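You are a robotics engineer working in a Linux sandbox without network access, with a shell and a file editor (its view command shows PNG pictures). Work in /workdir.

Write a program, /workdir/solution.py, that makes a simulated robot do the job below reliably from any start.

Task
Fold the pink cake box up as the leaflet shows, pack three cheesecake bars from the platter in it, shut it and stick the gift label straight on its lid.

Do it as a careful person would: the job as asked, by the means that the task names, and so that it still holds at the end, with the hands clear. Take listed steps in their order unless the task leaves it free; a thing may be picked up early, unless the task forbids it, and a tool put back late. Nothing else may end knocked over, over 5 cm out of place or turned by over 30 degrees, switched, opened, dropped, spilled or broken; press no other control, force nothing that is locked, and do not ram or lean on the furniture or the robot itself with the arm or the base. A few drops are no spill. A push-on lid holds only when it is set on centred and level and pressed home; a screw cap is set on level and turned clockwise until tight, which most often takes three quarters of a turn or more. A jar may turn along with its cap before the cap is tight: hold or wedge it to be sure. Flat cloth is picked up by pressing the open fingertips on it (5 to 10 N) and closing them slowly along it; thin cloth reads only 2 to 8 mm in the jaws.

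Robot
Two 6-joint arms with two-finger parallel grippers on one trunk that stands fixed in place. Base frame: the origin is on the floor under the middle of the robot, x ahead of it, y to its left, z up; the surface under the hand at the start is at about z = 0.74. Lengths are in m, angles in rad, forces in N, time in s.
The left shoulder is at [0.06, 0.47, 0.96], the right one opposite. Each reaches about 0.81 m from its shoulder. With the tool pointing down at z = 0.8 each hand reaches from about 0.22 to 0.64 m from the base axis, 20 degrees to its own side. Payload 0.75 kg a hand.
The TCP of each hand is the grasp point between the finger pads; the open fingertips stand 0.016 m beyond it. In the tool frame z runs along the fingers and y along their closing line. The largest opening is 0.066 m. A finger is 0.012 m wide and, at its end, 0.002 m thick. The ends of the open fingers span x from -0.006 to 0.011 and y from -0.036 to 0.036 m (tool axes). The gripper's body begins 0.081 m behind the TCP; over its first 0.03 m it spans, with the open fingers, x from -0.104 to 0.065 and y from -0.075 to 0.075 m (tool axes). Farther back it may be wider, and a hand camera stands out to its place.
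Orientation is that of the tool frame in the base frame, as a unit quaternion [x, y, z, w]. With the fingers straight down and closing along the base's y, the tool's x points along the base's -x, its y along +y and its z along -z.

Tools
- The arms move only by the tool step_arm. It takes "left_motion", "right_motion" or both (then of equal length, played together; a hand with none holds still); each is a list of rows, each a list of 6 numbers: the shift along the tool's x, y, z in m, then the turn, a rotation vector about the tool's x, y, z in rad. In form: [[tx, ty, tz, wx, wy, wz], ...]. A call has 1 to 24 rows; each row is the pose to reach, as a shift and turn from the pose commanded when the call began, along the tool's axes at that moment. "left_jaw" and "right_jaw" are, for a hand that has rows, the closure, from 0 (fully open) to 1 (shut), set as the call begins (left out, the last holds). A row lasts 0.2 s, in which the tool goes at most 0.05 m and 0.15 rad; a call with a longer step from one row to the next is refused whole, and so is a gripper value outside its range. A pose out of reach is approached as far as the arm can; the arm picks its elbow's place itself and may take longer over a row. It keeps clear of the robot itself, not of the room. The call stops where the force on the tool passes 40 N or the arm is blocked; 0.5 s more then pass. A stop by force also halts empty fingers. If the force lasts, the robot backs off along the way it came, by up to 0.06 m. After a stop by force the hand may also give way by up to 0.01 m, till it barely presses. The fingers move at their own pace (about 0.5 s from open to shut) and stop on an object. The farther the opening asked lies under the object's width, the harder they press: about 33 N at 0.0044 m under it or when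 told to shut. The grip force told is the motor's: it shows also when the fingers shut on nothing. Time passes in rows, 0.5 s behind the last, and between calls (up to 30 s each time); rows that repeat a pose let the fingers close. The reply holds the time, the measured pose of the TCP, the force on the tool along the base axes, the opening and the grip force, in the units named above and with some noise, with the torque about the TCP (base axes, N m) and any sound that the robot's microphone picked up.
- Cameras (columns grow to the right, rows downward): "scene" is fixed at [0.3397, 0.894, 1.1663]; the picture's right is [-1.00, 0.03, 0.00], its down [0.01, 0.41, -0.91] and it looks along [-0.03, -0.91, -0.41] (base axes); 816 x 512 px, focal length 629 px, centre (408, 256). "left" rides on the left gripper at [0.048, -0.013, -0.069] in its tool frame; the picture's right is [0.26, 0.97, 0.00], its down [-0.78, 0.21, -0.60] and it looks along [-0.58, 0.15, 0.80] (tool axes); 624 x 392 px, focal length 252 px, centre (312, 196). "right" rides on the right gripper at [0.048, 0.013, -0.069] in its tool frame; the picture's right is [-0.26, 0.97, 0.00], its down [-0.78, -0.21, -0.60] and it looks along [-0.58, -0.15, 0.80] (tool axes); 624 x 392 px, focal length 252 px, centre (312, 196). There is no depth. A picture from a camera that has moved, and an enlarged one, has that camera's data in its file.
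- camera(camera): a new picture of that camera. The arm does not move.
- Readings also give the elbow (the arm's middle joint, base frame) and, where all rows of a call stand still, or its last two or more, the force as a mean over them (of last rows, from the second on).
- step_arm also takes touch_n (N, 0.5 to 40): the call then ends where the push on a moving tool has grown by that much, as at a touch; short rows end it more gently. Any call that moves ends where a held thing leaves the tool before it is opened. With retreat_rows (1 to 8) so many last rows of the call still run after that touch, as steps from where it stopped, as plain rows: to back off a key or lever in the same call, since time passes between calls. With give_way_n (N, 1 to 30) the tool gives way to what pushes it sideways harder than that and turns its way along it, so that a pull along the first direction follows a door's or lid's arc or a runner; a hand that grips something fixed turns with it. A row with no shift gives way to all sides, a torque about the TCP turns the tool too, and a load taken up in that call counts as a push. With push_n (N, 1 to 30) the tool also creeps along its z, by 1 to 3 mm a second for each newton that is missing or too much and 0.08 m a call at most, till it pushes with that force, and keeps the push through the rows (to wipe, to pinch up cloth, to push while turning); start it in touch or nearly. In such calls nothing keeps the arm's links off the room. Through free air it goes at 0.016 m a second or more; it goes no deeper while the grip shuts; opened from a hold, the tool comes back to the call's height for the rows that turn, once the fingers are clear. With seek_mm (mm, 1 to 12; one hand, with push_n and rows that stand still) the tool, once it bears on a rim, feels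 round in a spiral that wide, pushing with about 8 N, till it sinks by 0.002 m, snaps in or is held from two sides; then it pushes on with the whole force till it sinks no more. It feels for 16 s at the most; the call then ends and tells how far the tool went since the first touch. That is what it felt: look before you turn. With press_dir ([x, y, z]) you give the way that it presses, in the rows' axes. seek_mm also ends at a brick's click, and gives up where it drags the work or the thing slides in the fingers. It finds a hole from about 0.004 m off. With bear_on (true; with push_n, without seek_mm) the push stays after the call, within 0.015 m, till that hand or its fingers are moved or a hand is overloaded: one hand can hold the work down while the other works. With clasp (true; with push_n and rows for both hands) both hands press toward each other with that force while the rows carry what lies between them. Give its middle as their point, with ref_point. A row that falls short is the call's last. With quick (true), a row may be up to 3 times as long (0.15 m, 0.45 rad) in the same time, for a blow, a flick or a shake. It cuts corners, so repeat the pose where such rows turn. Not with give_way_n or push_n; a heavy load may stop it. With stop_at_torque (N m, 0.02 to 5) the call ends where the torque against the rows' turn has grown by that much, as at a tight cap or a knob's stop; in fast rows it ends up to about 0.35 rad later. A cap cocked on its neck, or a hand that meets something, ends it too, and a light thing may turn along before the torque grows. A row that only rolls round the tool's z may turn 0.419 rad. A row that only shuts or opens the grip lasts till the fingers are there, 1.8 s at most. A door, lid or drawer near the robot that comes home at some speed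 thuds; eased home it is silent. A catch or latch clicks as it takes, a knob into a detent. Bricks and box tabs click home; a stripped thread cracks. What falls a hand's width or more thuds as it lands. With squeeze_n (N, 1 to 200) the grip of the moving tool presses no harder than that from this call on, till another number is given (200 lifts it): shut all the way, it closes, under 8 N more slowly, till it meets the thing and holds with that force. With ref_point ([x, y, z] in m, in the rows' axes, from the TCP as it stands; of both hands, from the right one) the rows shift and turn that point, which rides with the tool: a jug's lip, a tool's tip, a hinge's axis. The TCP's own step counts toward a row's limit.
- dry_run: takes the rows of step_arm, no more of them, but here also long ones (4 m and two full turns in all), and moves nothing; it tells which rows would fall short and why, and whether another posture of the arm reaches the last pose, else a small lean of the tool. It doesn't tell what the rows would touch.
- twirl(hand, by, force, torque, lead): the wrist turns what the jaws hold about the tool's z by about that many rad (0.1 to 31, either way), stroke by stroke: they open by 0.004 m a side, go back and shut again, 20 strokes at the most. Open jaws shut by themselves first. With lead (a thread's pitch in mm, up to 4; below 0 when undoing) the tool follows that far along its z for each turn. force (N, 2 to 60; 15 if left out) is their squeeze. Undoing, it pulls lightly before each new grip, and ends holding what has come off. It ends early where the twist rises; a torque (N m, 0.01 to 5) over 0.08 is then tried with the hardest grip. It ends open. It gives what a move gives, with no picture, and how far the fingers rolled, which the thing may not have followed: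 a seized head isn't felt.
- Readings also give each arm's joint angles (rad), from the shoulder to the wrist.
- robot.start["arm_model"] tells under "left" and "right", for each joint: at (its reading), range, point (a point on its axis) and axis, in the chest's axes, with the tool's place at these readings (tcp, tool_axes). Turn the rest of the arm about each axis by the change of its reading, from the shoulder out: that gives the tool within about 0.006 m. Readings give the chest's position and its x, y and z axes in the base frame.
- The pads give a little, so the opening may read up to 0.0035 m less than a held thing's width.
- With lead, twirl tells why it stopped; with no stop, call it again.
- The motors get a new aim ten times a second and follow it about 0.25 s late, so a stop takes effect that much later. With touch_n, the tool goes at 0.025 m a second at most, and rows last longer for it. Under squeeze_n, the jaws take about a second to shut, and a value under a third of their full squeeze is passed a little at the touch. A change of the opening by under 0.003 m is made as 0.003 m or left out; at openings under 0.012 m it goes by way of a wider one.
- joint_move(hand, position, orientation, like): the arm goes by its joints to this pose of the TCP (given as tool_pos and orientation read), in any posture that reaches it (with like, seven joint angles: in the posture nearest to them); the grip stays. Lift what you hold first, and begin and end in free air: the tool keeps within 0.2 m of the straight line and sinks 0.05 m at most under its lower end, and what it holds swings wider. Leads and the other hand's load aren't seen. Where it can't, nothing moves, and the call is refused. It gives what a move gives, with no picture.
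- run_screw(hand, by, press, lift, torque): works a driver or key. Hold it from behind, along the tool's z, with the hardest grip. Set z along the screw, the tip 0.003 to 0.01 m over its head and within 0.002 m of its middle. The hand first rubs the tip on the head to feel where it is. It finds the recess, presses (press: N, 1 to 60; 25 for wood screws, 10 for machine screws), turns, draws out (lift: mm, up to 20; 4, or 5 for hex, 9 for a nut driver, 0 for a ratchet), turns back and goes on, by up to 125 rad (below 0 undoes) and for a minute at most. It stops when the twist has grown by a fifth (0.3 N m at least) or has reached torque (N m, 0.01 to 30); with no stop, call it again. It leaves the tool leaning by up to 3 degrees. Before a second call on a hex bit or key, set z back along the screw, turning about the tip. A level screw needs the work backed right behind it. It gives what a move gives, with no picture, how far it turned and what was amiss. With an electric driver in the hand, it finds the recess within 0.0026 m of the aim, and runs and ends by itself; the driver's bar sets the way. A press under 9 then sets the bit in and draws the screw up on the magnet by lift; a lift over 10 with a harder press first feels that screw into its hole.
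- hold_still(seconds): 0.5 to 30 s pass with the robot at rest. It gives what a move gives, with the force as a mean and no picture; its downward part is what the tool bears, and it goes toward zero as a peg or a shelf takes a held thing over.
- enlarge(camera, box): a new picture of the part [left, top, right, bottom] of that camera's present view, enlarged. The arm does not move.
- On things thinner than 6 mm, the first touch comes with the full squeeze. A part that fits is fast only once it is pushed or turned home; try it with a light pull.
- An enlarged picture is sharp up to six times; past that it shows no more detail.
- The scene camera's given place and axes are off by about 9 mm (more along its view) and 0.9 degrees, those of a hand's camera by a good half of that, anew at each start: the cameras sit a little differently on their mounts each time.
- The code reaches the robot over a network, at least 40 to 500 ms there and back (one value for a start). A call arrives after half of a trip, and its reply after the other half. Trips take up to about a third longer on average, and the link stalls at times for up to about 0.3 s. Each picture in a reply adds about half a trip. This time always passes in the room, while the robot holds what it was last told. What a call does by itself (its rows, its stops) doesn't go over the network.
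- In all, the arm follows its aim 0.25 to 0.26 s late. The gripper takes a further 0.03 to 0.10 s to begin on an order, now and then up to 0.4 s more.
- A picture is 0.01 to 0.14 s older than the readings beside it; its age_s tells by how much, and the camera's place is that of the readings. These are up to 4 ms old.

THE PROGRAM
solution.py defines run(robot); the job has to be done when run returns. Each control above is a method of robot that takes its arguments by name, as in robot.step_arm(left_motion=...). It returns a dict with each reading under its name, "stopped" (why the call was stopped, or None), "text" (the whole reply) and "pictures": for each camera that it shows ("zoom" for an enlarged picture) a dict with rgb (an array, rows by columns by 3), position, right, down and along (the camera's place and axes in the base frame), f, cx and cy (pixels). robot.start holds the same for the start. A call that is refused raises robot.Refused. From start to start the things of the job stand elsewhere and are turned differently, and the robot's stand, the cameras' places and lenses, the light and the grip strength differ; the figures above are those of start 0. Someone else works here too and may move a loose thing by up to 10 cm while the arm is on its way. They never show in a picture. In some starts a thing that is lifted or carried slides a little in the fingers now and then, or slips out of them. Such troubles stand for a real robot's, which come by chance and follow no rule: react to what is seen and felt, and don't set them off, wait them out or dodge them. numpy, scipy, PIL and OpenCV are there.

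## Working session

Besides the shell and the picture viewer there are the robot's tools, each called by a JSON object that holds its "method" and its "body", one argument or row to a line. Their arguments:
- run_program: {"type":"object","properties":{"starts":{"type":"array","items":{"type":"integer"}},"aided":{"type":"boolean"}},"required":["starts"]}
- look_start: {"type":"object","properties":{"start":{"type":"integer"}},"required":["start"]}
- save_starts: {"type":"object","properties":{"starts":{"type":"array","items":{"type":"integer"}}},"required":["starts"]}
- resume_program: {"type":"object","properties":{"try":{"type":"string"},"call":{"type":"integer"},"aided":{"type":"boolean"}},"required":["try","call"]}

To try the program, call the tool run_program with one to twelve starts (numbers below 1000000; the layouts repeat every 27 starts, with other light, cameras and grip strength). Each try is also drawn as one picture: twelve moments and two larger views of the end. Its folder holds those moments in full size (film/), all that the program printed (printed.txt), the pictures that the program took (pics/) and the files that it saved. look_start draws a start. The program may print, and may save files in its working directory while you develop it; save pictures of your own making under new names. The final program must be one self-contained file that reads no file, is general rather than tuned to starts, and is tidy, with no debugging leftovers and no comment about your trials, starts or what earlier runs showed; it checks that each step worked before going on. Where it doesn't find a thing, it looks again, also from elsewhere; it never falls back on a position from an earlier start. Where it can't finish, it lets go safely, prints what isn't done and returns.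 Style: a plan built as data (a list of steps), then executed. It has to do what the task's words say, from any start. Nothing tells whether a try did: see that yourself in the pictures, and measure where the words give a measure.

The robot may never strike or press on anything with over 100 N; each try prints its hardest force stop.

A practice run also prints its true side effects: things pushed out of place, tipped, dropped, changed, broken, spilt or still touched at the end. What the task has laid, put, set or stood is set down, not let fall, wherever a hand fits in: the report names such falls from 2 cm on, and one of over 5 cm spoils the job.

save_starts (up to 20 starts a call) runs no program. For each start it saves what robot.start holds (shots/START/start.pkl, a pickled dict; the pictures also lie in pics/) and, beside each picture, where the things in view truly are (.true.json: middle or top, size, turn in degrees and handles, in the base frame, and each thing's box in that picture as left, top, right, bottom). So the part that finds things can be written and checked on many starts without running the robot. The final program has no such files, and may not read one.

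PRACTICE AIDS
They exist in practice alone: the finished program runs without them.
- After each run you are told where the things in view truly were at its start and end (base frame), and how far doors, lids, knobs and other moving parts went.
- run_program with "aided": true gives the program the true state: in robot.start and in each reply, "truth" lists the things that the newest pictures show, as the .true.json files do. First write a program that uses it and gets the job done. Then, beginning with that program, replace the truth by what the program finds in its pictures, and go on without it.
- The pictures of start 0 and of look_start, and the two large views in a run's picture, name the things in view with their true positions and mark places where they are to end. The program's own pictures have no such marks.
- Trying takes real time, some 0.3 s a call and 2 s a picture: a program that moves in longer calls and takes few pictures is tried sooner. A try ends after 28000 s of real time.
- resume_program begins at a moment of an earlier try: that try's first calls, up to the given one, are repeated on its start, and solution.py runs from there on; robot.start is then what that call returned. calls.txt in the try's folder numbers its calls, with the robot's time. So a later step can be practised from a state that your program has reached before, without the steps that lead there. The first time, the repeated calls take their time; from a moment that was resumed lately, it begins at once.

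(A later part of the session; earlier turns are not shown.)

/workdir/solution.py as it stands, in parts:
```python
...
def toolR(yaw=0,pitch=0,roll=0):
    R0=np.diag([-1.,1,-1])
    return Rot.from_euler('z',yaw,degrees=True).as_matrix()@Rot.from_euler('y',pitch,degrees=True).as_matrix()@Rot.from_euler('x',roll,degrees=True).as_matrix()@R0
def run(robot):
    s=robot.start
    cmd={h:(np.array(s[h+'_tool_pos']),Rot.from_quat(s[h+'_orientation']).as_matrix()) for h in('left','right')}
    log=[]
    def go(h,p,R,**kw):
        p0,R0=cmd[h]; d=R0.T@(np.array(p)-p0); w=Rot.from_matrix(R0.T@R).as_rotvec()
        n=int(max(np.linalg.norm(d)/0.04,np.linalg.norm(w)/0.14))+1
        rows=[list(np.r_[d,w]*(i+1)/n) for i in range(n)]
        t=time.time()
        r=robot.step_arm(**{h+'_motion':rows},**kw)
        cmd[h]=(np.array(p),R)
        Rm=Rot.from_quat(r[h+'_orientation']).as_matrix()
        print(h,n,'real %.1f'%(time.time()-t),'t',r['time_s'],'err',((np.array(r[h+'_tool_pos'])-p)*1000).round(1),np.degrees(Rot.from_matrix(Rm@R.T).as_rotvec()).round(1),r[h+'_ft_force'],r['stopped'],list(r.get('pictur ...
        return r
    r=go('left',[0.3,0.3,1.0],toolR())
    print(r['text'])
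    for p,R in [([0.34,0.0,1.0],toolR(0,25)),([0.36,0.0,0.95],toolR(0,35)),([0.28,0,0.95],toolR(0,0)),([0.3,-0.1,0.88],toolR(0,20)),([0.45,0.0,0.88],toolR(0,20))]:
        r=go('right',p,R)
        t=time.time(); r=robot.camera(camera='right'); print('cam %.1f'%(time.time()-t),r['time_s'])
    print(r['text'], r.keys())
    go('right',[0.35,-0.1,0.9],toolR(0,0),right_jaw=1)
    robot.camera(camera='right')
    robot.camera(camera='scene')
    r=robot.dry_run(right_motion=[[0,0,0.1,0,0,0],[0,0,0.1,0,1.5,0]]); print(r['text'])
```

{"method": "run_program", "body": {
  "starts": [5]
}}

```text
start 5: the program crashed; ended at 3 s after 3 calls; force stops 0; side effects: none; picture: runs/003_start5/film.png
truly, at the start (base frame, m): pink cake box middle [0.286, 0.003, 0.741], turned -90.0 degrees; cheesecake bar middle [0.465, 0.371, 0.758], turned 20.0 degrees; pink cake box inside top [0.29, 0.003, 0.743], turned -90.0 degrees; cheesecake bar middle [0.493, 0.299, 0.758], turned 25.0 degrees; cheesecake bar middle [0.436, 0.444, 0.758], turned 24.0 degrees; gift label middle [0.562, -0.331, 0.815], turned -124.0 degrees; platter middle [0.465, 0.371, 0.743], turned 22.0 degrees; pink cake box right outer wall middle [0.287, -0.122, 0.741], turned to -0.0 degrees (shut 90.0, open 0.0); pink cake box right wall top middle [0.287, -0.157, 0.741], turned to 0.0 degrees (shut 90.0, open 0.0); pink cake box right front ear middle [0.2, -0.112, 0.741], turned to -0.0 degrees (shut 90.0, open 0.0); pink cake box front wall middle [0.199, 0.003, 0.741], turned to -0.0 degrees (shut 90.0, open 0.0); pink cake box right back ear middle [0.373, -0.111, 0.741], turned to 0.0 degrees (shut 90.0, open 0.0); pink cake box back wall middle [0.374, 0.004, 0.741], turned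 to -0.0 degrees (shut 90.0, open 0.0); pink cake box right inner wall middle [0.287, -0.191, 0.741], turned to 0.0 degrees (shut 90.0, open 0.0); pink cake box right lid wing middle [0.462, -0.101, 0.741], turned to 0.0 degrees (shut 90.0, open 0.0); pink cake box left outer wall middle [0.286, 0.128, 0.741], turned to -0.0 degrees (shut 90.0, open 0.0)
truly, at the end (base frame, m): pink cake box middle [0.286, 0.003, 0.741], turned -90.0 degrees; cheesecake bar middle [0.465, 0.371, 0.758], turned 20.0 degrees; pink cake box inside top [0.29, 0.003, 0.743], turned -90.0 degrees; cheesecake bar middle [0.493, 0.299, 0.758], turned 25.0 degrees; cheesecake bar middle [0.436, 0.444, 0.758], turned 24.0 degrees; gift label middle [0.562, -0.331, 0.815], turned -124.0 degrees; pink cake box left inner wall middle [0.285, 0.197, 0.741], turned to 0.0 degrees (shut 90.0, open 0.0); pink cake box back wall middle [0.374, 0.004, 0.741], turned to -0.0 degrees (shut 90.0, open 0.0); pink cake box left wall top middle [0.286, 0.163, 0.741], turned to 0.0 degrees (shut 90.0, open 0.0); pink cake box right outer wall middle [0.287, -0.122, 0.741], turned to -0.0 degrees (shut 90.0, open 0.0); pink cake box right back ear middle [0.373, -0.111, 0.741], turned to 0.0 degrees (shut 90.0, open 0.0); pink cake box front wall middle [0.199, 0.003, 0.741], turned to -0.0 degrees (shut 90.0, open 0.0); pink cake box left outer wall middle [0.286, 0.128, 0.741], turned to -0.0 degrees (shut 90.0, open 0.0); pink cake box right wall top middle [0.287, -0.157, 0.741], turned to 0.0 degrees (shut 90.0, open 0.0); platter middle [0.465, 0.371, 0.743], turned 22.0 degrees; pink cake box lid middle [0.461, 0.004, 0.741], turned to -0.0 degrees (shut 90.0, open 0.0)
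truly, parts that move: pink cake box right outer wall turns from 90 (shut) to 0 (open) degrees: -0 at the start, -0 to -0 on the way, -0 at the end; pink cake box right wall top turns from 90 (shut) to 0 (open) degrees: 0 at the start, 0 to 0 on the way, 0 at the end; pink cake box right front ear turns from 90 (shut) to 0 (open) degrees: -0 at the start, -0 to -0 on the way, -0 at the end; pink cake box front wall turns from 90 (shut) to 0 (open) degrees: -0 at the start, -0 to -0 on the way, -0 at the end; pink cake box right back ear turns from 90 (shut) to 0 (open) degrees: 0 at the start, 0 to 0 on the way, 0 at the end; pink cake box back wall turns from 90 (shut) to 0 (open) degrees: -0 at the start, -0 to -0 on the way, -0 at the end; pink cake box right inner wall turns from 90 (shut) to 0 (open) degrees: 0 at the start, 0 to 0 on the way, 0 at the end; pink cake box right lid wing turns from 90 (shut) to 0 (open) degrees: 0 at the start, 0 to 0 on the way, 0 at the end
left 4 real 1.4 t 1.6 err [ 0.8 -0.3 -0.6] [ 0.3  0.  -0.1] [2.0, -0.8, 1.0] None [] False
time_s: 1.6
left_tool_pos: [0.3008, 0.2997, 0.9994]
left_orientation: [0.001, 1.0, 0.003, 0.0]
left_ft_force: [2.0, -0.8, 1.0]
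left_ft_torque: [-0.01, -0.02, -0.01]
left_gripper_width: 0.066
left_finger_force: 0.2
left_joint angles: [0.618, -0.185, 0.0, 1.981, -0.003, 1.351, 0.616]
left_elbow: [0.0629, 0.468, 1.2662]
right_tool_pos: [0.2829, -0.0584, 1.0589]
right_orientation: [-0.003, 1.0, -0.009, -0.005]
right_ft_force: [0.7, 1.5, 1.1]
right_ft_torque: [-0.04, 0.0, -0.02]
right_gripper_width: 0.066
right_finger_force: 0.1
right_joint angles: [1.075, 0.417, 0.0, 0.991, 0.002, 1.754, 1.068]
right_elbow: [0.144, -0.315, 1.2098]
left joints allow a turn about the tool's z of: [3.665, -2.443]
chest position: [0.0, 0.0001, 0.9602]
chest axes: [[1.0, 0.0, 0.0], [0.0, 1.0, 0.0], [0.0, 0.0, 1.0]]
right 4 real 2.0 t 2.9 err [-21.3 -20.4  21.3] [-0.4 -8.8  0.4] [-1.1, -1.4, 0.0] None [] False
Traceback (most recent call last):
  File "solution.py", line 24, in run
    t=time.time(); r=robot.camera(camera='right'); print('cam %.1f'%(time.time()-t),r['time_s'])
                                                                                    ~^^^^^^^^^^
KeyError: 'time_s'
```

```bash
cd /workdir; python3 - <<'EOF'
import re
s=open('solution.py').read()
i=s.index("    r=go('left'")
s=s[:i]+'''    sc=s['pictures']['scene']
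    def zoom(p,half=68):
        d=np.array(p)-sc['position']; u=sc['cx']+sc['f']*d@sc['right']/(d@sc['along']); v=sc['cy']+sc['f']*d@sc['down']/(d@sc['along'])
        return robot.enlarge(camera='scene',box=[int(u-half*1.6),int(v-half),int(u+half*1.6),int(v+half)])
    go('left',[0.3,0.35,1.0],toolR())
    for yaw,jaw in((0,0),(90,0),(90,1)):
        go('right',[0.4,-0.2,0.86],toolR(yaw,0,0),right_jaw=jaw)
        zoom([0.4,-0.2,0.93],110)
        r=robot.camera(camera='right')
    print(r['text'], r.keys())
    r=robot.dry_run(right_motion=[[0,0,0.1,0,0,0],[0,0,0.1,0,1.5,0]]); print(r['text'])
    go('right',[0.35,-0.1,1.0],toolR(0,0,0),right_jaw=0)
    robot.camera(camera='right')
    go('right',[0.35,-0.08,0.98],toolR(0,15,0),right_jaw=0)
    robot.camera(camera='right')
    go('right',[0.35,-0.03,0.98],toolR(90,0,0)@Rot.from_euler('y',20,degrees=True).as_matrix(),right_jaw=0)
    robot.camera(camera='right')
'''
open('solution.py','w').write(s)
EOF
```

```text
(no output)
```

{"method": "run_program", "body": {
  "starts": [5]
}}

```text
start 5: the program ran to its end; ended at 16 s after 17 calls; force stops 0; side effects: none; picture: runs/004_start5/film.png
truly, at the start (base frame, m): pink cake box middle [0.286, 0.003, 0.741], turned -90.0 degrees; cheesecake bar middle [0.465, 0.371, 0.758], turned 20.0 degrees; pink cake box inside top [0.29, 0.003, 0.743], turned -90.0 degrees; cheesecake bar middle [0.493, 0.299, 0.758], turned 25.0 degrees; cheesecake bar middle [0.436, 0.444, 0.758], turned 24.0 degrees; gift label middle [0.562, -0.331, 0.815], turned -124.0 degrees; platter middle [0.465, 0.371, 0.743], turned 22.0 degrees; pink cake box right outer wall middle [0.287, -0.122, 0.741], turned to -0.0 degrees (shut 90.0, open 0.0);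 pink cake box right wall top middle [0.287, -0.157, 0.741], turned to 0.0 degrees (shut 90.0, open 0.0); pink cake box right front ear middle [0.2, -0.112, 0.741], turned to -0.0 degrees (shut 90.0, open 0.0); pink cake box front wall middle [0.199, 0.003, 0.741], turned to -0.0 degrees (shut 90.0, open 0.0); pink cake box right back ear middle [0.373, -0.111, 0.741], turned to 0.0 degrees (shut 90.0, open 0.0); pink cake box back wall middle [0.374, 0.004, 0.741], turned to -0.0 degrees (shut 90.0, open 0.0); pink cake box right inner wall middle [0.287, -0.191, 0.741], turned to 0.0 degrees (shut 90.0, open 0.0); pink cake box right lid wing middle [0.462, -0.101, 0.741], turned to 0.0 degrees (shut 90.0, open 0.0); pink cake box left outer wall middle [0.286, 0.128, 0.741], turned to -0.0 degrees (shut 90.0, open 0.0)
truly, at the end (base frame, m): pink cake box middle [0.286, 0.003, 0.741], turned -90.0 degrees; cheesecake bar middle [0.465, 0.371, 0.758], turned 20.0 degrees; pink cake box inside top [0.29, 0.003, 0.743], turned -90.0 degrees; cheesecake bar middle [0.493, 0.299, 0.758], turned 25.0 degrees; cheesecake bar middle [0.436, 0.444, 0.758], turned 24.0 degrees; gift label middle [0.562, -0.331, 0.815], turned -124.0 degrees; pink cake box back wall middle [0.374, 0.004, 0.741], turned to -0.0 degrees (shut 90.0, open 0.0); pink cake box right back ear middle [0.373, -0.111, 0.741], turned to 0.0 degrees (shut 90.0, open 0.0); pink cake box right outer wall middle [0.287, -0.122, 0.741], turned to -0.0 degrees (shut 90.0, open 0.0); pink cake box right lid wing middle [0.462, -0.101, 0.741], turned to 0.0 degrees (shut 90.0, open 0.0); pink cake box lid middle [0.461, 0.004, 0.741], turned to -0.0 degrees (shut 90.0, open 0.0); pink cake box right wall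 top middle [0.287, -0.157, 0.741], turned to 0.0 degrees (shut 90.0, open 0.0); pink cake box right inner wall middle [0.287, -0.191, 0.741], turned to 0.0 degrees (shut 90.0, open 0.0); pink cake box front wall middle [0.199, 0.003, 0.741], turned to -0.0 degrees (shut 90.0, open 0.0); pink cake box right front ear middle [0.2, -0.112, 0.741], turned to -0.0 degrees (shut 90.0, open 0.0); pink cake box left back ear middle [0.372, 0.118, 0.741], turned to 0.0 degrees (shut 90.0, open 0.0)
truly, parts that move: pink cake box right outer wall turns from 90 (shut) to 0 (open) degrees: -0 at the start, -0 to -0 on the way, -0 at the end; pink cake box right wall top turns from 90 (shut) to 0 (open) degrees: 0 at the start, 0 to 0 on the way, 0 at the end; pink cake box right front ear turns from 90 (shut) to 0 (open) degrees: -0 at the start, -0 to -0 on the way, -0 at the end; pink cake box front wall turns from 90 (shut) to 0 (open) degrees: -0 at the start, -0 to -0 on the way, -0 at the end; pink cake box right back ear turns from 90 (shut) to 0 (open) degrees: 0 at the start, 0 to 0 on the way, 0 at the end; pink cake box back wall turns from 90 (shut) to 0 (open) degrees: -0 at the start, -0 to -0 on the way, -0 at the end; pink cake box right inner wall turns from 90 (shut) to 0 (open) degrees: 0 at the start, 0 to 0 on the way, 0 at the end; pink cake box right lid wing turns from 90 (shut) to 0 (open) degrees: 0 at the start, 0 to 0 on the way, 0 at the end
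left 3 real 1.0 t 1.4 err [ 2.6 -1.2  0.2] [ 0.1  0.2 -0.1] [2.0, -0.2, 0.9] None [] False
right 7 real 1.3 t 3.4 err [0.3 4.  4.5] [ 0.6 -0.2  0. ] [0.6, -0.2, 1.2] None [] False
right 12 real 2.2 t 7.0 err [-0.8  3.5  3.2] [0.6 0.1 0. ] [-1.1, -0.6, 0.3] None [] False
right 1 real 0.8 t 8.7 err [-1.1  4.2  2.8] [0.8 0.2 0.3] [-0.6, -0.4, 0.7] None [] False
taken dict_keys(['stopped', 'text', 'taken', 'pictures'])
right hand would fall short: row 2 (row 2: joint 2 at its end (1 is at the shoulder); short by 0.002 m and 0.401 rad; no clear posture reaches the last pose from here; it does with the tool turned by [0.524, 0.0, 0.0] rad about the base axes)
right 12 real 1.7 t 12.5 err [ 1.  -3.7  1.3] [0.3 0.2 0.2] [-2.6, -2.2, 0.0] None [] False
right 2 real 0.8 t 13.8 err [-1.6 -1.4  1.5] [-0.1 -0.1  0.1] [-1.9, -2.5, -1.5] None [] False
right 12 real 1.2 t 16.1 err [  1.4 -24.5   0.8] [  2.2  -1.4 -41.8] [-1.2, -1.9, -0.5] None [] False
```

```bash
cd /workdir; cat > mont.py <<'EOF'
import sys,glob
from PIL import Image,ImageDraw
# usage: mont.py cols width files...
cols=int(sys.argv[1]); w=int(sys.argv[2]); fs=sys.argv[3:]
ims=[Image.open(f).convert('RGB') for f in fs]
h=max(int(im.height*w/im.width) for im in ims)
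rows=(len(ims)+cols-1)//cols
W=Image.new('RGB',(w*cols,h*rows))
for i,(f,im) in enumerate(zip(fs,ims)):
    im=im.resize((w,int(im.height*w/im.width)),Image.LANCZOS); ImageDraw.Draw(im).text((3,3),f.split('/')[-1],fill=(255,255,0))
    W.paste(im,(w*(i%cols),h*(i//cols)))
W.save('/tmp/m.png')
EOF
ls runs/004_start5/pics/*.png; python3 mont.py 3 624 runs/004_start5/pics/00[1-9]_*.png runs/004_start5/pics/01*.png
```

```text
runs/004_start5/pics/000_left.png
runs/004_start5/pics/000_right.png
runs/004_start5/pics/000_scene.png
runs/004_start5/pics/003_zoom.png
runs/004_start5/pics/004_right.png
runs/004_start5/pics/007_zoom.png
runs/004_start5/pics/008_right.png
runs/004_start5/pics/010_zoom.png
runs/004_start5/pics/011_right.png
runs/004_start5/pics/015_right.png
runs/004_start5/pics/017_right.png
runs/004_start5/pics/019_right.png
```

View /tmp/m.png

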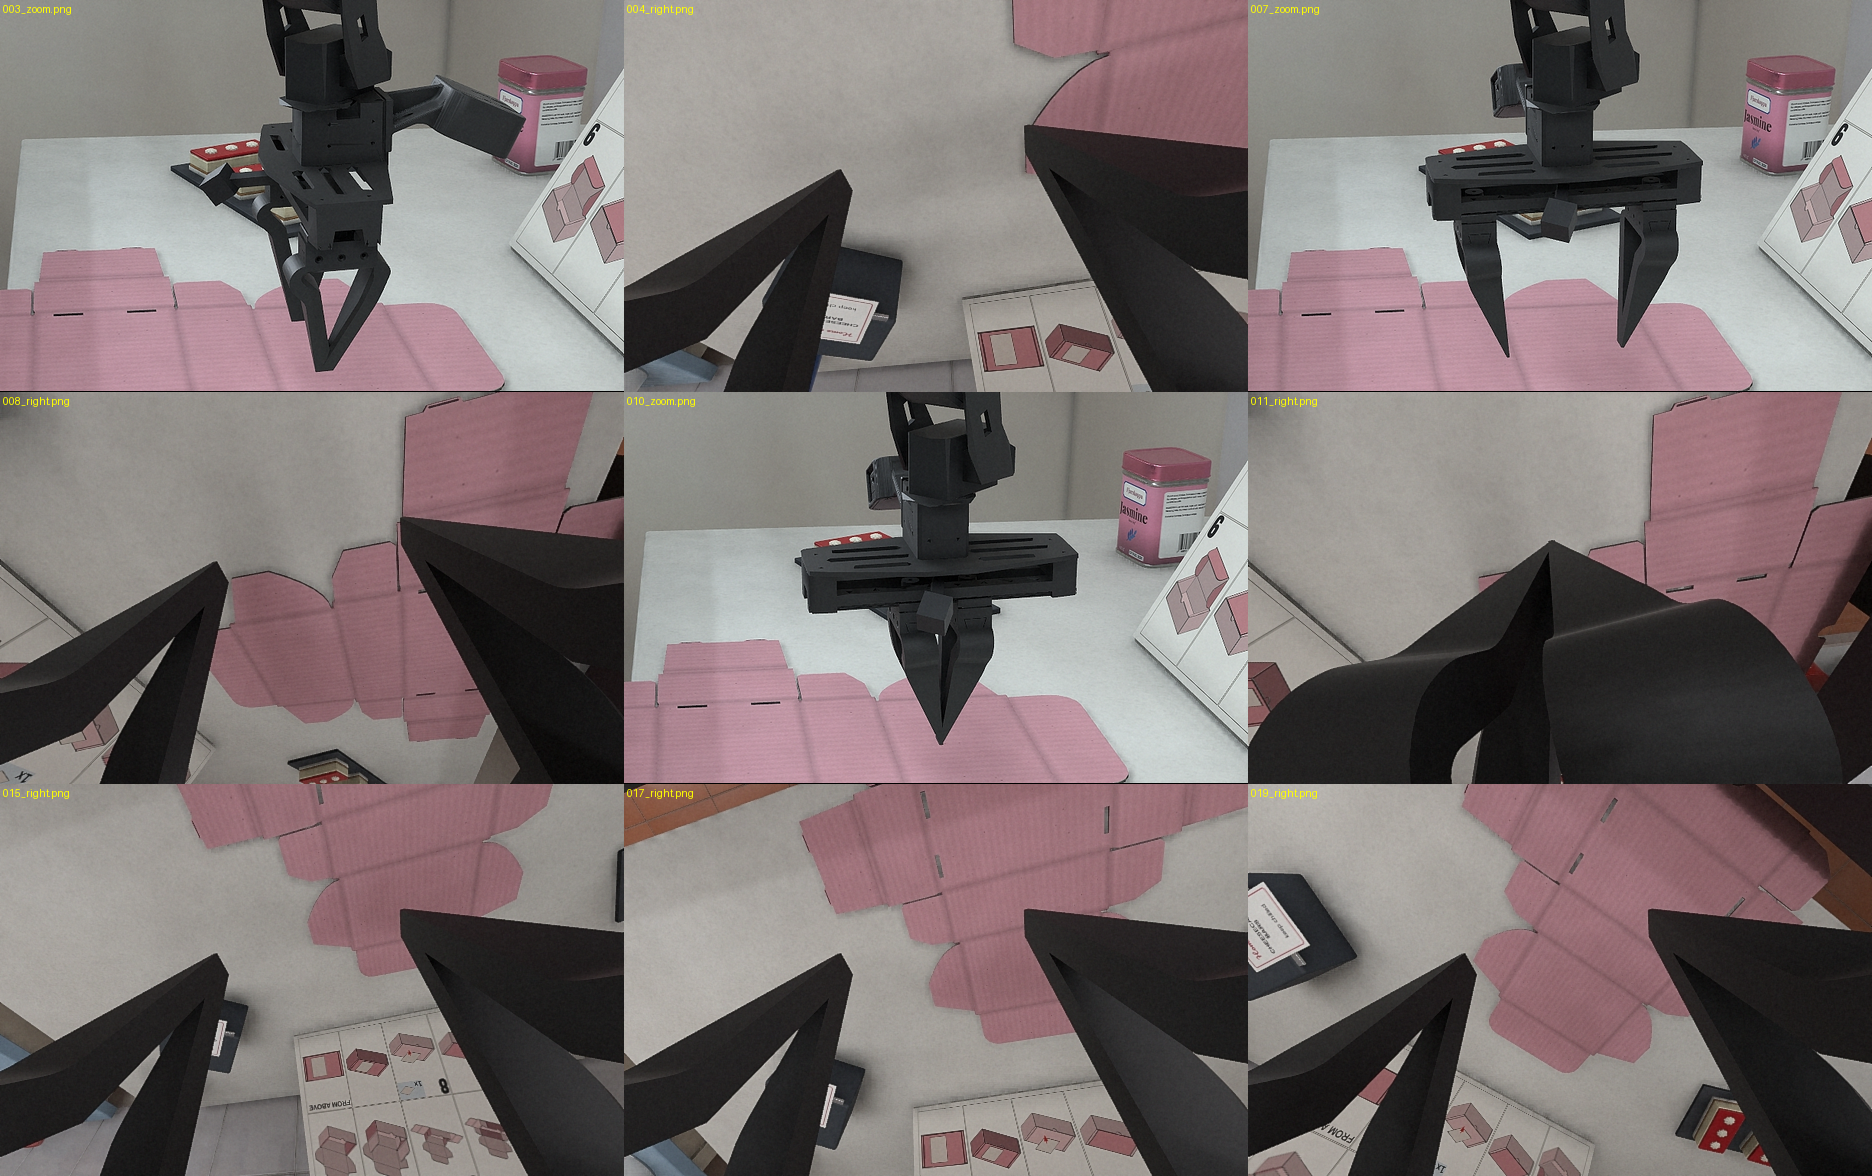

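```bash
mkdir -p /workdir/dev; cd /workdir; cat > dev/kin.py <<'EOF'
import numpy as np
from scipy.spatial.transform import Rotation as Rot

def rot(axis, deg):
    return Rot.from_euler(axis, deg, degrees=True).as_matrix()
def rv(v):
    return Rot.from_rotvec(v).as_matrix()
def unrv(R):
    return Rot.from_matrix(R).as_rotvec()
def pose(p, R):
    T = np.eye(4); T[:3,:3] = R; T[:3,3] = p; return T
inv = np.linalg.inv

class Chain:
    def __init__(s, model, chest):
        idx = [0,1,3,4,5,6]
        s.at = np.array(model['at'])[idx]; s.pt = np.array(model['point'])[idx] + chest; s.ax = np.array(model['axis'])[idx]
        s.ax /= np.linalg.norm(s.ax,axis=1)[:,None]
        s.range = np.array(model['range'])[idx]
        s.T0 = pose(np.array(model['tcp']) + chest, Rot.from_matrix(np.array(model['tool_axes']).T).as_matrix())
    def fk(s, q, full=False):
        T = np.eye(4); pts=[]; axs=[]
        for p, a, d in zip(s.pt, s.ax, q - s.at):
            pts.append(T[:3,:3]@p+T[:3,3]); axs.append(T[:3,:3]@a)
            R = rv(a*d); T = T @ pose(p - R@p, R)
        T = T @ s.T0
        return (T,np.array(pts),np.array(axs)) if full else T
    def jac(s,q):
        T,p,a=s.fk(q,True)
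        return T,np.vstack([np.cross(a,T[:3,3]-p).T,a.T])
    def ik(s,T,q):
        q=q.copy()
        for i in range(40):
            F,J=s.jac(q); e=np.r_[T[:3,3]-F[:3,3],unrv(T[:3,:3]@F[:3,:3].T)]
            if np.abs(e).max()<1e-5: break
            d=np.linalg.solve(J.T@J+1e-5*np.eye(6),J.T@e); d*=min(1,0.4/np.abs(d).max())
            q=np.clip(q+d,s.range[:,0],s.range[:,1])
        return q,np.linalg.norm(e[:3])+0.1*np.linalg.norm(e[3:])
EOF
cat > dev/exp1.py <<'EOF'
import time, pickle
def toolR(yaw=0,pitch=0,roll=0):
    # yaw about vertical; pitch>0 leans the tips toward tool -x (outward)
    return rot('z',yaw)@np.diag([-1.,1,-1])@rot('y',-pitch)@rot('x',roll)
def run(robot):
    s=robot.start
    cmd={h:(np.array(s[h+'_tool_pos']),Rot.from_quat(s[h+'_orientation']).as_matrix()) for h in('left','right')}
    log=[]
    def go(h,p,R,**kw):
        p0,R0=cmd[h]; d=R0.T@(np.array(p)-p0); w=Rot.from_matrix(R0.T@R).as_rotvec()
        n=int(max(np.linalg.norm(d)/0.04,np.linalg.norm(w)/0.14))+1
        rows=[list(np.r_[d,w]*(i+1)/n) for i in range(n)]
        r=robot.step_arm(**{h+'_motion':rows},**kw)
        cmd[h]=(np.array(p),R)
        return r
    rng=np.random.default_rng(1)
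    for h,sg in(('right',-1),('left',1)):
        o='left' if h=='right' else 'right'
        go(o,[0.35,-0.35*sg,1.0],toolR())
        ch=Chain(s['arm_model'][h],np.array(s['chest position']))
        q=np.array(s[h+'_joint angles'])[[0,1,3,4,5,6]]
        k=0
        while k<22:
            az=-sg*rng.uniform(20,110); pitch=rng.uniform(-15,35); roll=rng.uniform(-25,25)
            R=toolR(az,pitch,roll)
            look=R@np.array([-0.3,0.1*sg,0.95])
            tgt=np.array([rng.uniform(0.3,0.42),rng.uniform(-0.08,0.08),0.743])
            p=tgt-look*rng.uniform(0.08,0.2)/-look[2]
            qq,e=ch.ik(pose(p,R),q)
            if e>1e-4 or qq[2]<0.5 or abs(qq[3])>1.2 or p[0]<0.25 or p[0]>0.48: continue
            k+=1
            r=go(h,p,R,**{h+'_jaw':0})
            c=robot.camera(camera=h)['pictures'][h]
            log.append((h,pose(p,R),{k:v for k,v in r.items() if k not in('pictures','text')},c))
        go(h,[0.35,0.35*sg,1.0],toolR())
    pickle.dump((s,log),open('log.pkl','wb'))
EOF
cat dev/kin.py dev/exp1.py > solution.py
```

```text
(no output)
```

{"method": "run_program", "body": {
  "starts": [5],
  "aided": true
}}

```text
start 5: the program ran to its end; ended at 107 s after 92 calls; force stops 0; side effects: none; picture: runs/005_start5/film.png
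truly, at the start (base frame, m): pink cake box middle [0.286, 0.003, 0.741], turned -90.0 degrees; cheesecake bar middle [0.465, 0.371, 0.758], turned 20.0 degrees; pink cake box inside top [0.29, 0.003, 0.743], turned -90.0 degrees; cheesecake bar middle [0.493, 0.299, 0.758], turned 25.0 degrees; cheesecake bar middle [0.436, 0.444, 0.758], turned 24.0 degrees; gift label middle [0.562, -0.331, 0.815], turned -124.0 degrees; platter middle [0.465, 0.371, 0.743], turned 22.0 degrees; pink cake box right outer wall middle [0.287, -0.122, 0.741], turned to -0.0 degrees (shut 90.0, open 0.0); pink cake box right wall top middle [0.287, -0.157, 0.741], turned to 0.0 degrees (shut 90.0, open 0.0); pink cake box right front ear middle [0.2, -0.112, 0.741], turned to -0.0 degrees (shut 90.0, open 0.0); pink cake box front wall middle [0.199, 0.003, 0.741], turned to -0.0 degrees (shut 90.0, open 0.0); pink cake box right back ear middle [0.373, -0.111, 0.741], turned to 0.0 degrees (shut 90.0, open 0.0); pink cake box back wall middle [0.374, 0.004, 0.741], turned to -0.0 degrees (shut 90.0, open 0.0); pink cake box right inner wall middle [0.287, -0.191, 0.741], turned to 0.0 degrees (shut 90.0, open 0.0); pink cake box right lid wing middle [0.462, -0.101, 0.741], turned to 0.0 degrees (shut 90.0, open 0.0); pink cake box left outer wall middle [0.286, 0.128, 0.741], turned to -0.0 degrees (shut 90.0, open 0.0)
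truly, at the end (base frame, m): pink cake box middle [0.286, 0.003, 0.741], turned -90.0 degrees; cheesecake bar middle [0.465, 0.371, 0.758], turned 20.0 degrees; pink cake box inside top [0.29, 0.003, 0.743], turned -90.0 degrees; cheesecake bar middle [0.493, 0.299, 0.758], turned 25.0 degrees; cheesecake bar middle [0.436, 0.444, 0.758], turned 24.0 degrees; gift label middle [0.562, -0.331, 0.815], turned -124.0 degrees; platter middle [0.465, 0.371, 0.743], turned 22.0 degrees; pink cake box left inner wall middle [0.285, 0.197, 0.741], turned to 0.0 degrees (shut 90.0, open 0.0); pink cake box right inner wall middle [0.287, -0.191, 0.741], turned to 0.0 degrees (shut 90.0, open 0.0); pink cake box left wall top middle [0.286, 0.163, 0.741], turned to 0.0 degrees (shut 90.0, open 0.0); pink cake box right wall top middle [0.287, -0.157, 0.741], turned to 0.0 degrees (shut 90.0, open 0.0); label feeder middle [0.594, -0.352, 0.777], turned -124.0 degrees; pink cake box left outer wall middle [0.286, 0.128, 0.741], turned to -0.0 degrees (shut 90.0, open 0.0); pink cake box left back ear middle [0.372, 0.118, 0.741], turned to 0.0 degrees (shut 90.0, open 0.0); pink cake box right outer wall middle [0.287, -0.122, 0.741], turned to -0.0 degrees (shut 90.0, open 0.0); pink cake box right back ear middle [0.373, -0.111, 0.741], turned to 0.0 degrees (shut 90.0, open 0.0)
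truly, parts that move: pink cake box right outer wall turns from 90 (shut) to 0 (open) degrees: -0 at the start, -0 to -0 on the way, -0 at the end; pink cake box right wall top turns from 90 (shut) to 0 (open) degrees: 0 at the start, 0 to 0 on the way, 0 at the end; pink cake box right front ear turns from 90 (shut) to 0 (open) degrees: -0 at the start, -0 to -0 on the way, -0 at the end; pink cake box front wall turns from 90 (shut) to 0 (open) degrees: -0 at the start, -0 to -0 on the way, -0 at the end; pink cake box right back ear turns from 90 (shut) to 0 (open) degrees: 0 at the start, 0 to 0 on the way, 0 at the end; pink cake box back wall turns from 90 (shut) to 0 (open) degrees: -0 at the start, -0 to -0 on the way, -0 at the end; pink cake box right inner wall turns from 90 (shut) to 0 (open) degrees: 0 at the start, 0 to 0 on the way, 0 at the end; pink cake box right lid wing turns from 90 (shut) to 0 (open) degrees: 0 at the start, 0 to 0 on the way, 0 at the end
```

```bash
cd /workdir; ls runs/005_start5 | head; cat > dev/rect.py <<'EOF'
import sys; sys.path.insert(0,'dev')
from kin import *
import pickle,cv2
s,log=pickle.load(open('runs/005_start5/log.pkl','rb'))
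B=pose([0.2863,0.0033,0.743],rot('z',-89.8))
def proj(c,P):
    d=P-np.array(c['position']); z=d@np.array(c['along'])
    return np.stack([c['cx']+c['f']*(d@np.array(c['right']))/z,c['cy']+c['f']*(d@np.array(c['down']))/z],-1)
xs=np.arange(-250,250,1.)/1000; ys=np.arange(310,-150,-1.)/1000
X,Y=np.meshgrid(xs,ys); P=np.stack([X,Y,0*X],-1)@B[:3,:3].T+B[:3,3]
out=[]
for i in [0,1,2,3,22,23,24,25]:
    c=log[i][3]; uv=proj(c,P).astype(np.float32)
    out.append(cv2.remap(c['rgb'],uv[...,0],uv[...,1],cv2.INTER_LINEAR))
cv2.imwrite('/tmp/m.png',np.vstack([np.hstack(out[:4]),np.hstack(out[4:])])[...,::-1])
print(log[0][3].keys())
EOF
python3 dev/rect.py
```

```text
calls.txt
film
film.png
log.pkl
pics
printed.txt
solution.py
dict_keys(['position', 'right', 'down', 'along', 'f', 'cx', 'cy', 'age_s', 'rgb'])
```

View /tmp/m.png

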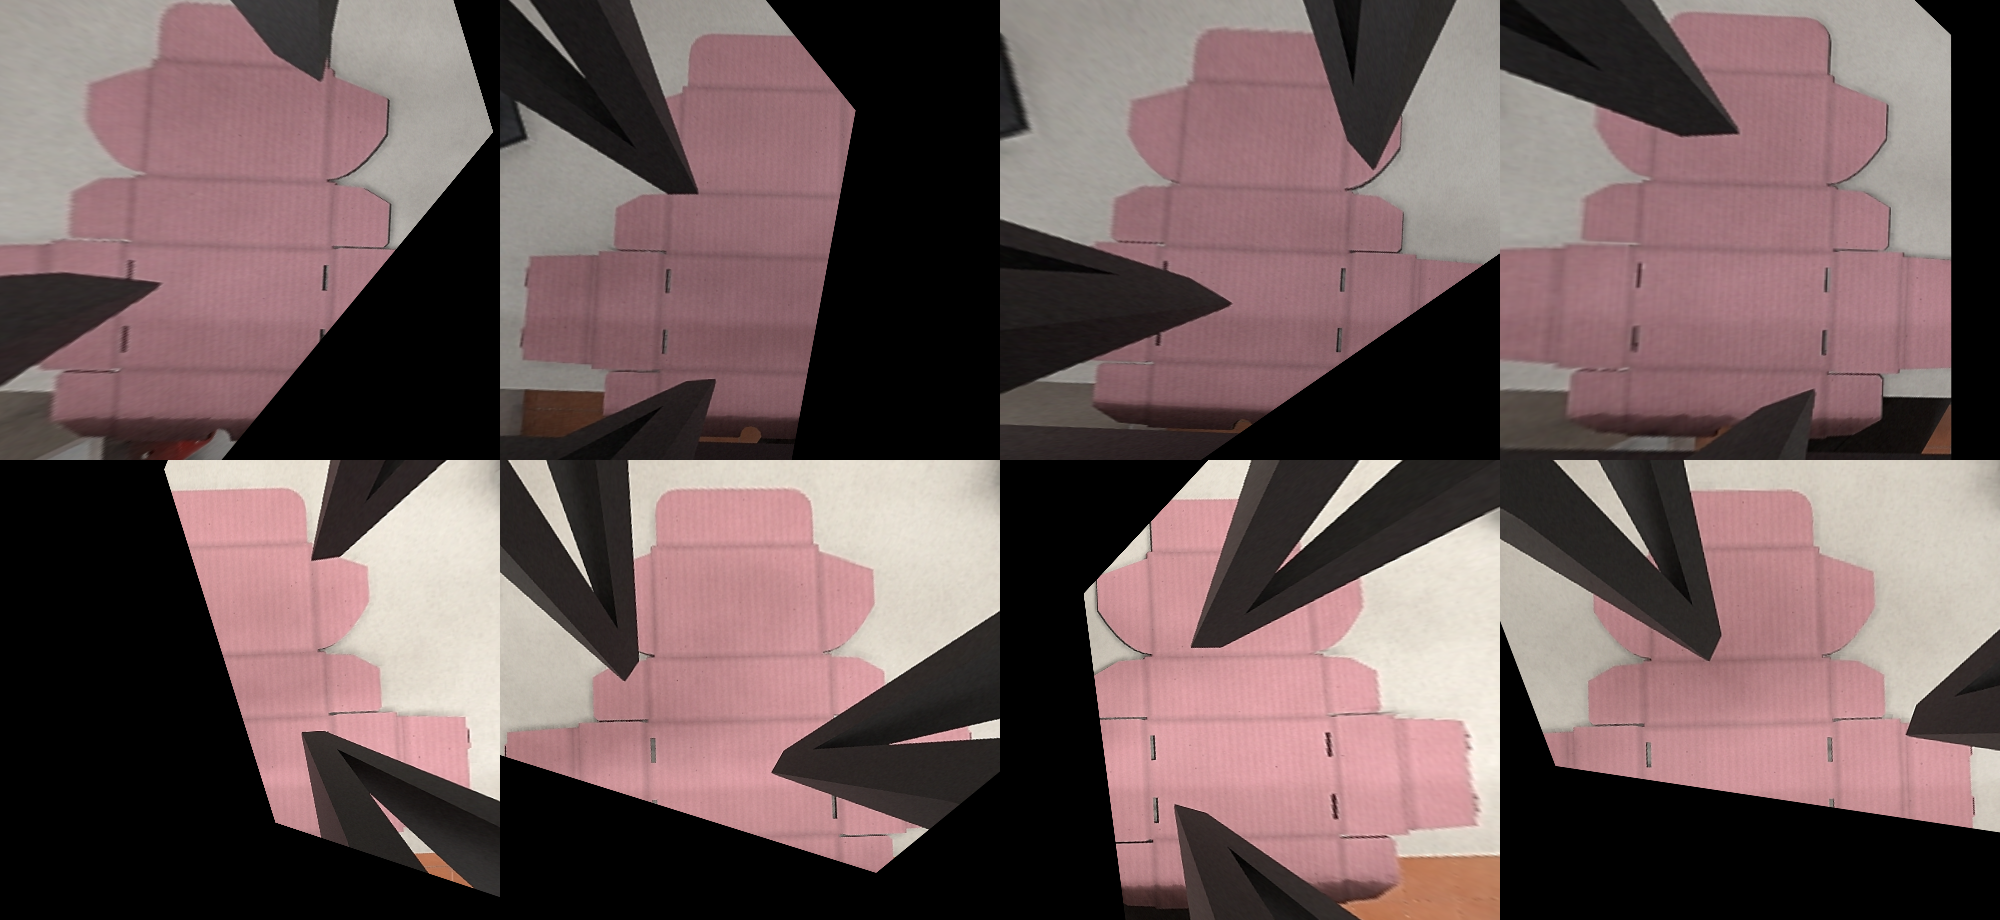

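```bash
cd /workdir; cat > dev/outl.py <<'EOF'
import sys; sys.path.insert(0,'dev')
from kin import *
import pickle,cv2
from scipy.optimize import least_squares
from scipy.ndimage import map_coordinates, distance_transform_edt as edt
s,log=pickle.load(open('runs/005_start5/log.pkl','rb'))
B=pose([0.2863,0.0033,0.743],rot('z',-89.8))
half=[(0,-119.5),(90,-119.5),(122,-116),(140,-105),(140,-62),(136,-58),(93,-57),(163,-56.5),(163,-53),(222.5,-53),(222.5,53),(163,53),(163,56.5),(93,57),(136,58),(140,62),(140,105),(122,116),(90,119.5),(82,120),(100,127),(115,142),(130,170),(130,203),(82,222),(82,229),(78,229),(78,270),(74,280),(64,284.7),(0,284.7)]
poly=np.array(half+[(-x,y) for x,y in half[::-1]])
S=2; M=np.zeros((1200,1200),np.uint8); cv2.fillPoly(M,[((poly+[300,200])*S*16).astype(np.int32)],1,shift=4)
SD=(edt(1-M)-edt(M))/S
def camT(c): return pose(c['position'],Rot.from_matrix(np.array([c['right'],c['down'],c['along']]).T).as_matrix())
def bnd(c):
    im=cv2.GaussianBlur(c['rgb'].astype(np.float32),(0,0),0.8); r,g,b=im.transpose(2,0,1)
    k=(r-g)/(r+g+10); m=(k>0.09)&(b>g-3)&(r>70)&(k<0.3)
    m=cv2.morphologyEx(m.astype(np.uint8),cv2.MORPH_OPEN,np.ones((3,3)))
    n,l,st,_=cv2.connectedComponentsWithStats(m); m=np.isin(l,[i for i in range(1,n) if st[i,4]>1500]).astype(np.uint8)
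    dark=cv2.morphologyEx((im.max(2)<75).astype(np.uint8),cv2.MORPH_OPEN,np.ones((5,5))); dark=cv2.dilate(dark,np.ones((9,9)))
    e=(m-cv2.erode(m,np.array([[0,1,0],[1,1,1],[0,1,0]],np.uint8))>0)&(dark==0); e[:3]=0;e[-3:]=0;e[:,:3]=0;e[:,-3:]=0
    v,u=np.nonzero(e); return u,v
def back(T,c,u,v):
    d=np.stack([(u+.5-c['cx'])/c['f'],(v+.5-c['cy'])/c['f'],0*u+1.],-1)@T[:3,:3].T
    t=-T[2,3]/d[:,2]; return (T[:3,3]+d*t[:,None])[:,:2]*1000
Ts=[]
for h,cm,r,c in log:
    T0=inv(B)@camT(c); u,v=bnd(c)
    def Tof(x): return T0@pose(x[:3]/1000,rv(np.radians(x[3:])))
    def res(x):
        p=back(Tof(x),c,u,v); return np.r_[map_coordinates(SD,((p+[300,200])*S).T[::-1],order=1,mode='nearest'),x[:3]/5,x[3:]/2]
    x=np.zeros(6)
    for sc in(20,8,3,1): x=least_squares(res,x,loss='cauchy',f_scale=sc,diff_step=None).x
    Ts.append(Tof(x)); print(h[0],x.round(1),len(u),np.median(np.abs(res(x))).round(2),end=' | ' if len(Ts)%2 else '\n')
pickle.dump(Ts,open('/tmp/Ts.pkl','wb'))
K=3
xs=np.arange(-240,240,1/K)/1000; ys=np.arange(295,-130,-1/K)/1000
X,Y=np.meshgrid(xs,ys); P=np.stack([X,Y,0*X],-1)
acc=0;w=0
for T,(h,cm,r,c) in zip(Ts,log):
    d=(P-T[:3,3])@T[:3,:3]; u=(c['cx']+c['f']*d[...,0]/d[...,2]-.5).astype(np.float32); v=(c['cy']+c['f']*d[...,1]/d[...,2]-.5).astype(np.float32)
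    dark=cv2.dilate(cv2.morphologyEx((c['rgb'].max(2)<75).astype(np.uint8),cv2.MORPH_OPEN,np.ones((7,7))),np.ones((9,9)))
    ww=cv2.remap((1-dark).astype(np.float32),u,v,cv2.INTER_LINEAR)*(d[...,2]>0)/np.linalg.norm(d,axis=-1)**6
    acc=acc+cv2.remap(c['rgb'],u,v,cv2.INTER_LINEAR)*ww[...,None]; w=w+ww
im=(acc/(w[...,None]+1e-9)).astype(np.uint8)
for t in range(-240,300,20):
    cv2.line(im,((t+240)*K,0),((t+240)*K,12),(0,0,255)); cv2.putText(im,str(t),((t+240)*K-12,24),0,0.35,(0,0,255))
    cv2.line(im,(0,(295-t)*K),(12,(295-t)*K),(0,0,255)); cv2.putText(im,str(t),(14,(295-t)*K+4),0,0.35,(0,0,255))
for x,y in half: cv2.circle(im,(int((x+240)*K),int((295-y)*K)),2,(0,255,0),-1)
cv2.imwrite('/tmp/m.png',im[...,::-1])
EOF
python3 dev/outl.py
```

```text
r [-1.6 -8.6 13.7  0.9  1.2 -2.5] 616 1.82 | r [-7.  -1.5  6.  -0.7  1.  -2.9] 481 1.19
r [ 3.6 -3.5  9.1 -0.7  1.3 -2.7] 727 1.77 | r [-2.4  2.6  6.7  1.9  0.8 -1.2] 762 1.43
r [-3.5 -4.9  8.4 -2.9  0.3 -2.1] 639 1.64 | r [ -3.1  27.8 -21.1   1.    4.9  -0.6] 674 5.05
r [ 0.4 -2.4  6.  -0.5 -0.4 -2.4] 742 1.76 | r [-5.8 -3.5  6.9 -0.4  2.9 -2.7] 414 1.12
r [-1.2 -0.6  6.1 -1.7 -0.5 -2.4] 930 1.65 | r [-1.9 -0.3  8.9 -0.7 -0.4 -2.6] 1137 2.5
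r [ 6.2 -5.5  5.9 -2.1  0.9 -1.8] 1346 3.62 | r [ 2.4 -1.4  7.4 -1.2  1.1 -2.7] 627 1.19
r [ 1.5  1.5  9.1  0.9 -1.4 -1.5] 987 1.53 | r [-0.1 -3.1 12.2 -1.8  2.5 -2. ] 683 1.8
r [ 2.2 -5.2  8.3 -2.   0.  -2.2] 1033 1.74 | r [ 1.3 -0.1  9.9  1.   0.9 -2.1] 756 1.87
r [ 2.4  0.6  9.7  1.3 -0.8 -1.3] 1083 2.04 | r [ 0.3 -5.  11.  -0.3  1.2 -2.8] 816 1.68
r [-3.7  2.5  9.4  1.7 -0.1 -0.8] 1014 1.67 | r [109.9 126.5 255.5  65.4 -26.7  -6. ] 1140 15.55
r [-2.8 -5.1 12.7 -1.   0.8 -2.7] 634 2.14 | r [ 69.7  37.3   1.8   8.1 -14.1   1.5] 560 4.06
l [-7.   9.2 10.7  0.2  0.4  1.2] 829 2.18 | l [-2.5  1.5 13.8 -1.4 -1.7  1.3] 919 1.66
l [ 4.3  4.5 10.7 -0.3 -0.3  2.6] 1277 3.24 | l [ 0.5  2.4 15.1 -0.9 -2.2  1. ] 872 1.87
l [-54.4  44.   50.2   8.    9.4  -0.2] 654 4.94 | l [ 3.1  7.7 13.3  0.5 -0.   2. ] 1117 1.81
l [ 6.8 -2.6 17.1 -2.7 -2.9  2.6] 913 1.58 | l [-6.5  3.5 13.8 -0.6 -0.9  1.2] 696 1.83
l [-15.3  47.7  24.6   6.9   3.2  -6.1] 763 4.5 | l [112.5  52.7  25.5  10.9 -24.2   2.3] 1066 10.38
l [-26.5  47.7  22.3   7.    3.2  -4. ] 747 4.28 | l [10.6  5.5 11.7 -1.3 -2.9  2.5] 477 1.51
l [ 1.59e+02  1.00e-01  3.20e+02  8.11e+01 -5.22e+01 -3.63e+01] 555 0.79 | l [-4.2  0.7 13.1 -1.6 -1.3  1.5] 961 2.5
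l [20.  14.9 10.2  1.1 -3.4  2. ] 385 1.25 | l [-1.6  0.1 17.4 -2.5 -0.7  2.2] 707 1.54
l [ 2.   1.  14.  -1.1 -2.5  0.8] 835 1.85 | l [-2.5  1.2 14.7 -1.7 -1.   1.8] 841 1.84
l [ 1.7  2.3 14.8 -1.3 -2.4  1.5] 1002 1.99 | l [ -8.8  34.1 -12.6   4.8  -3.8   0.3] 753 7.07
l [ 4.1  1.8 13.3 -1.3 -3.3  1.2] 759 1.55 | l [ 4.5  2.2 12.8 -1.1 -3.3  1. ] 843 1.86
```

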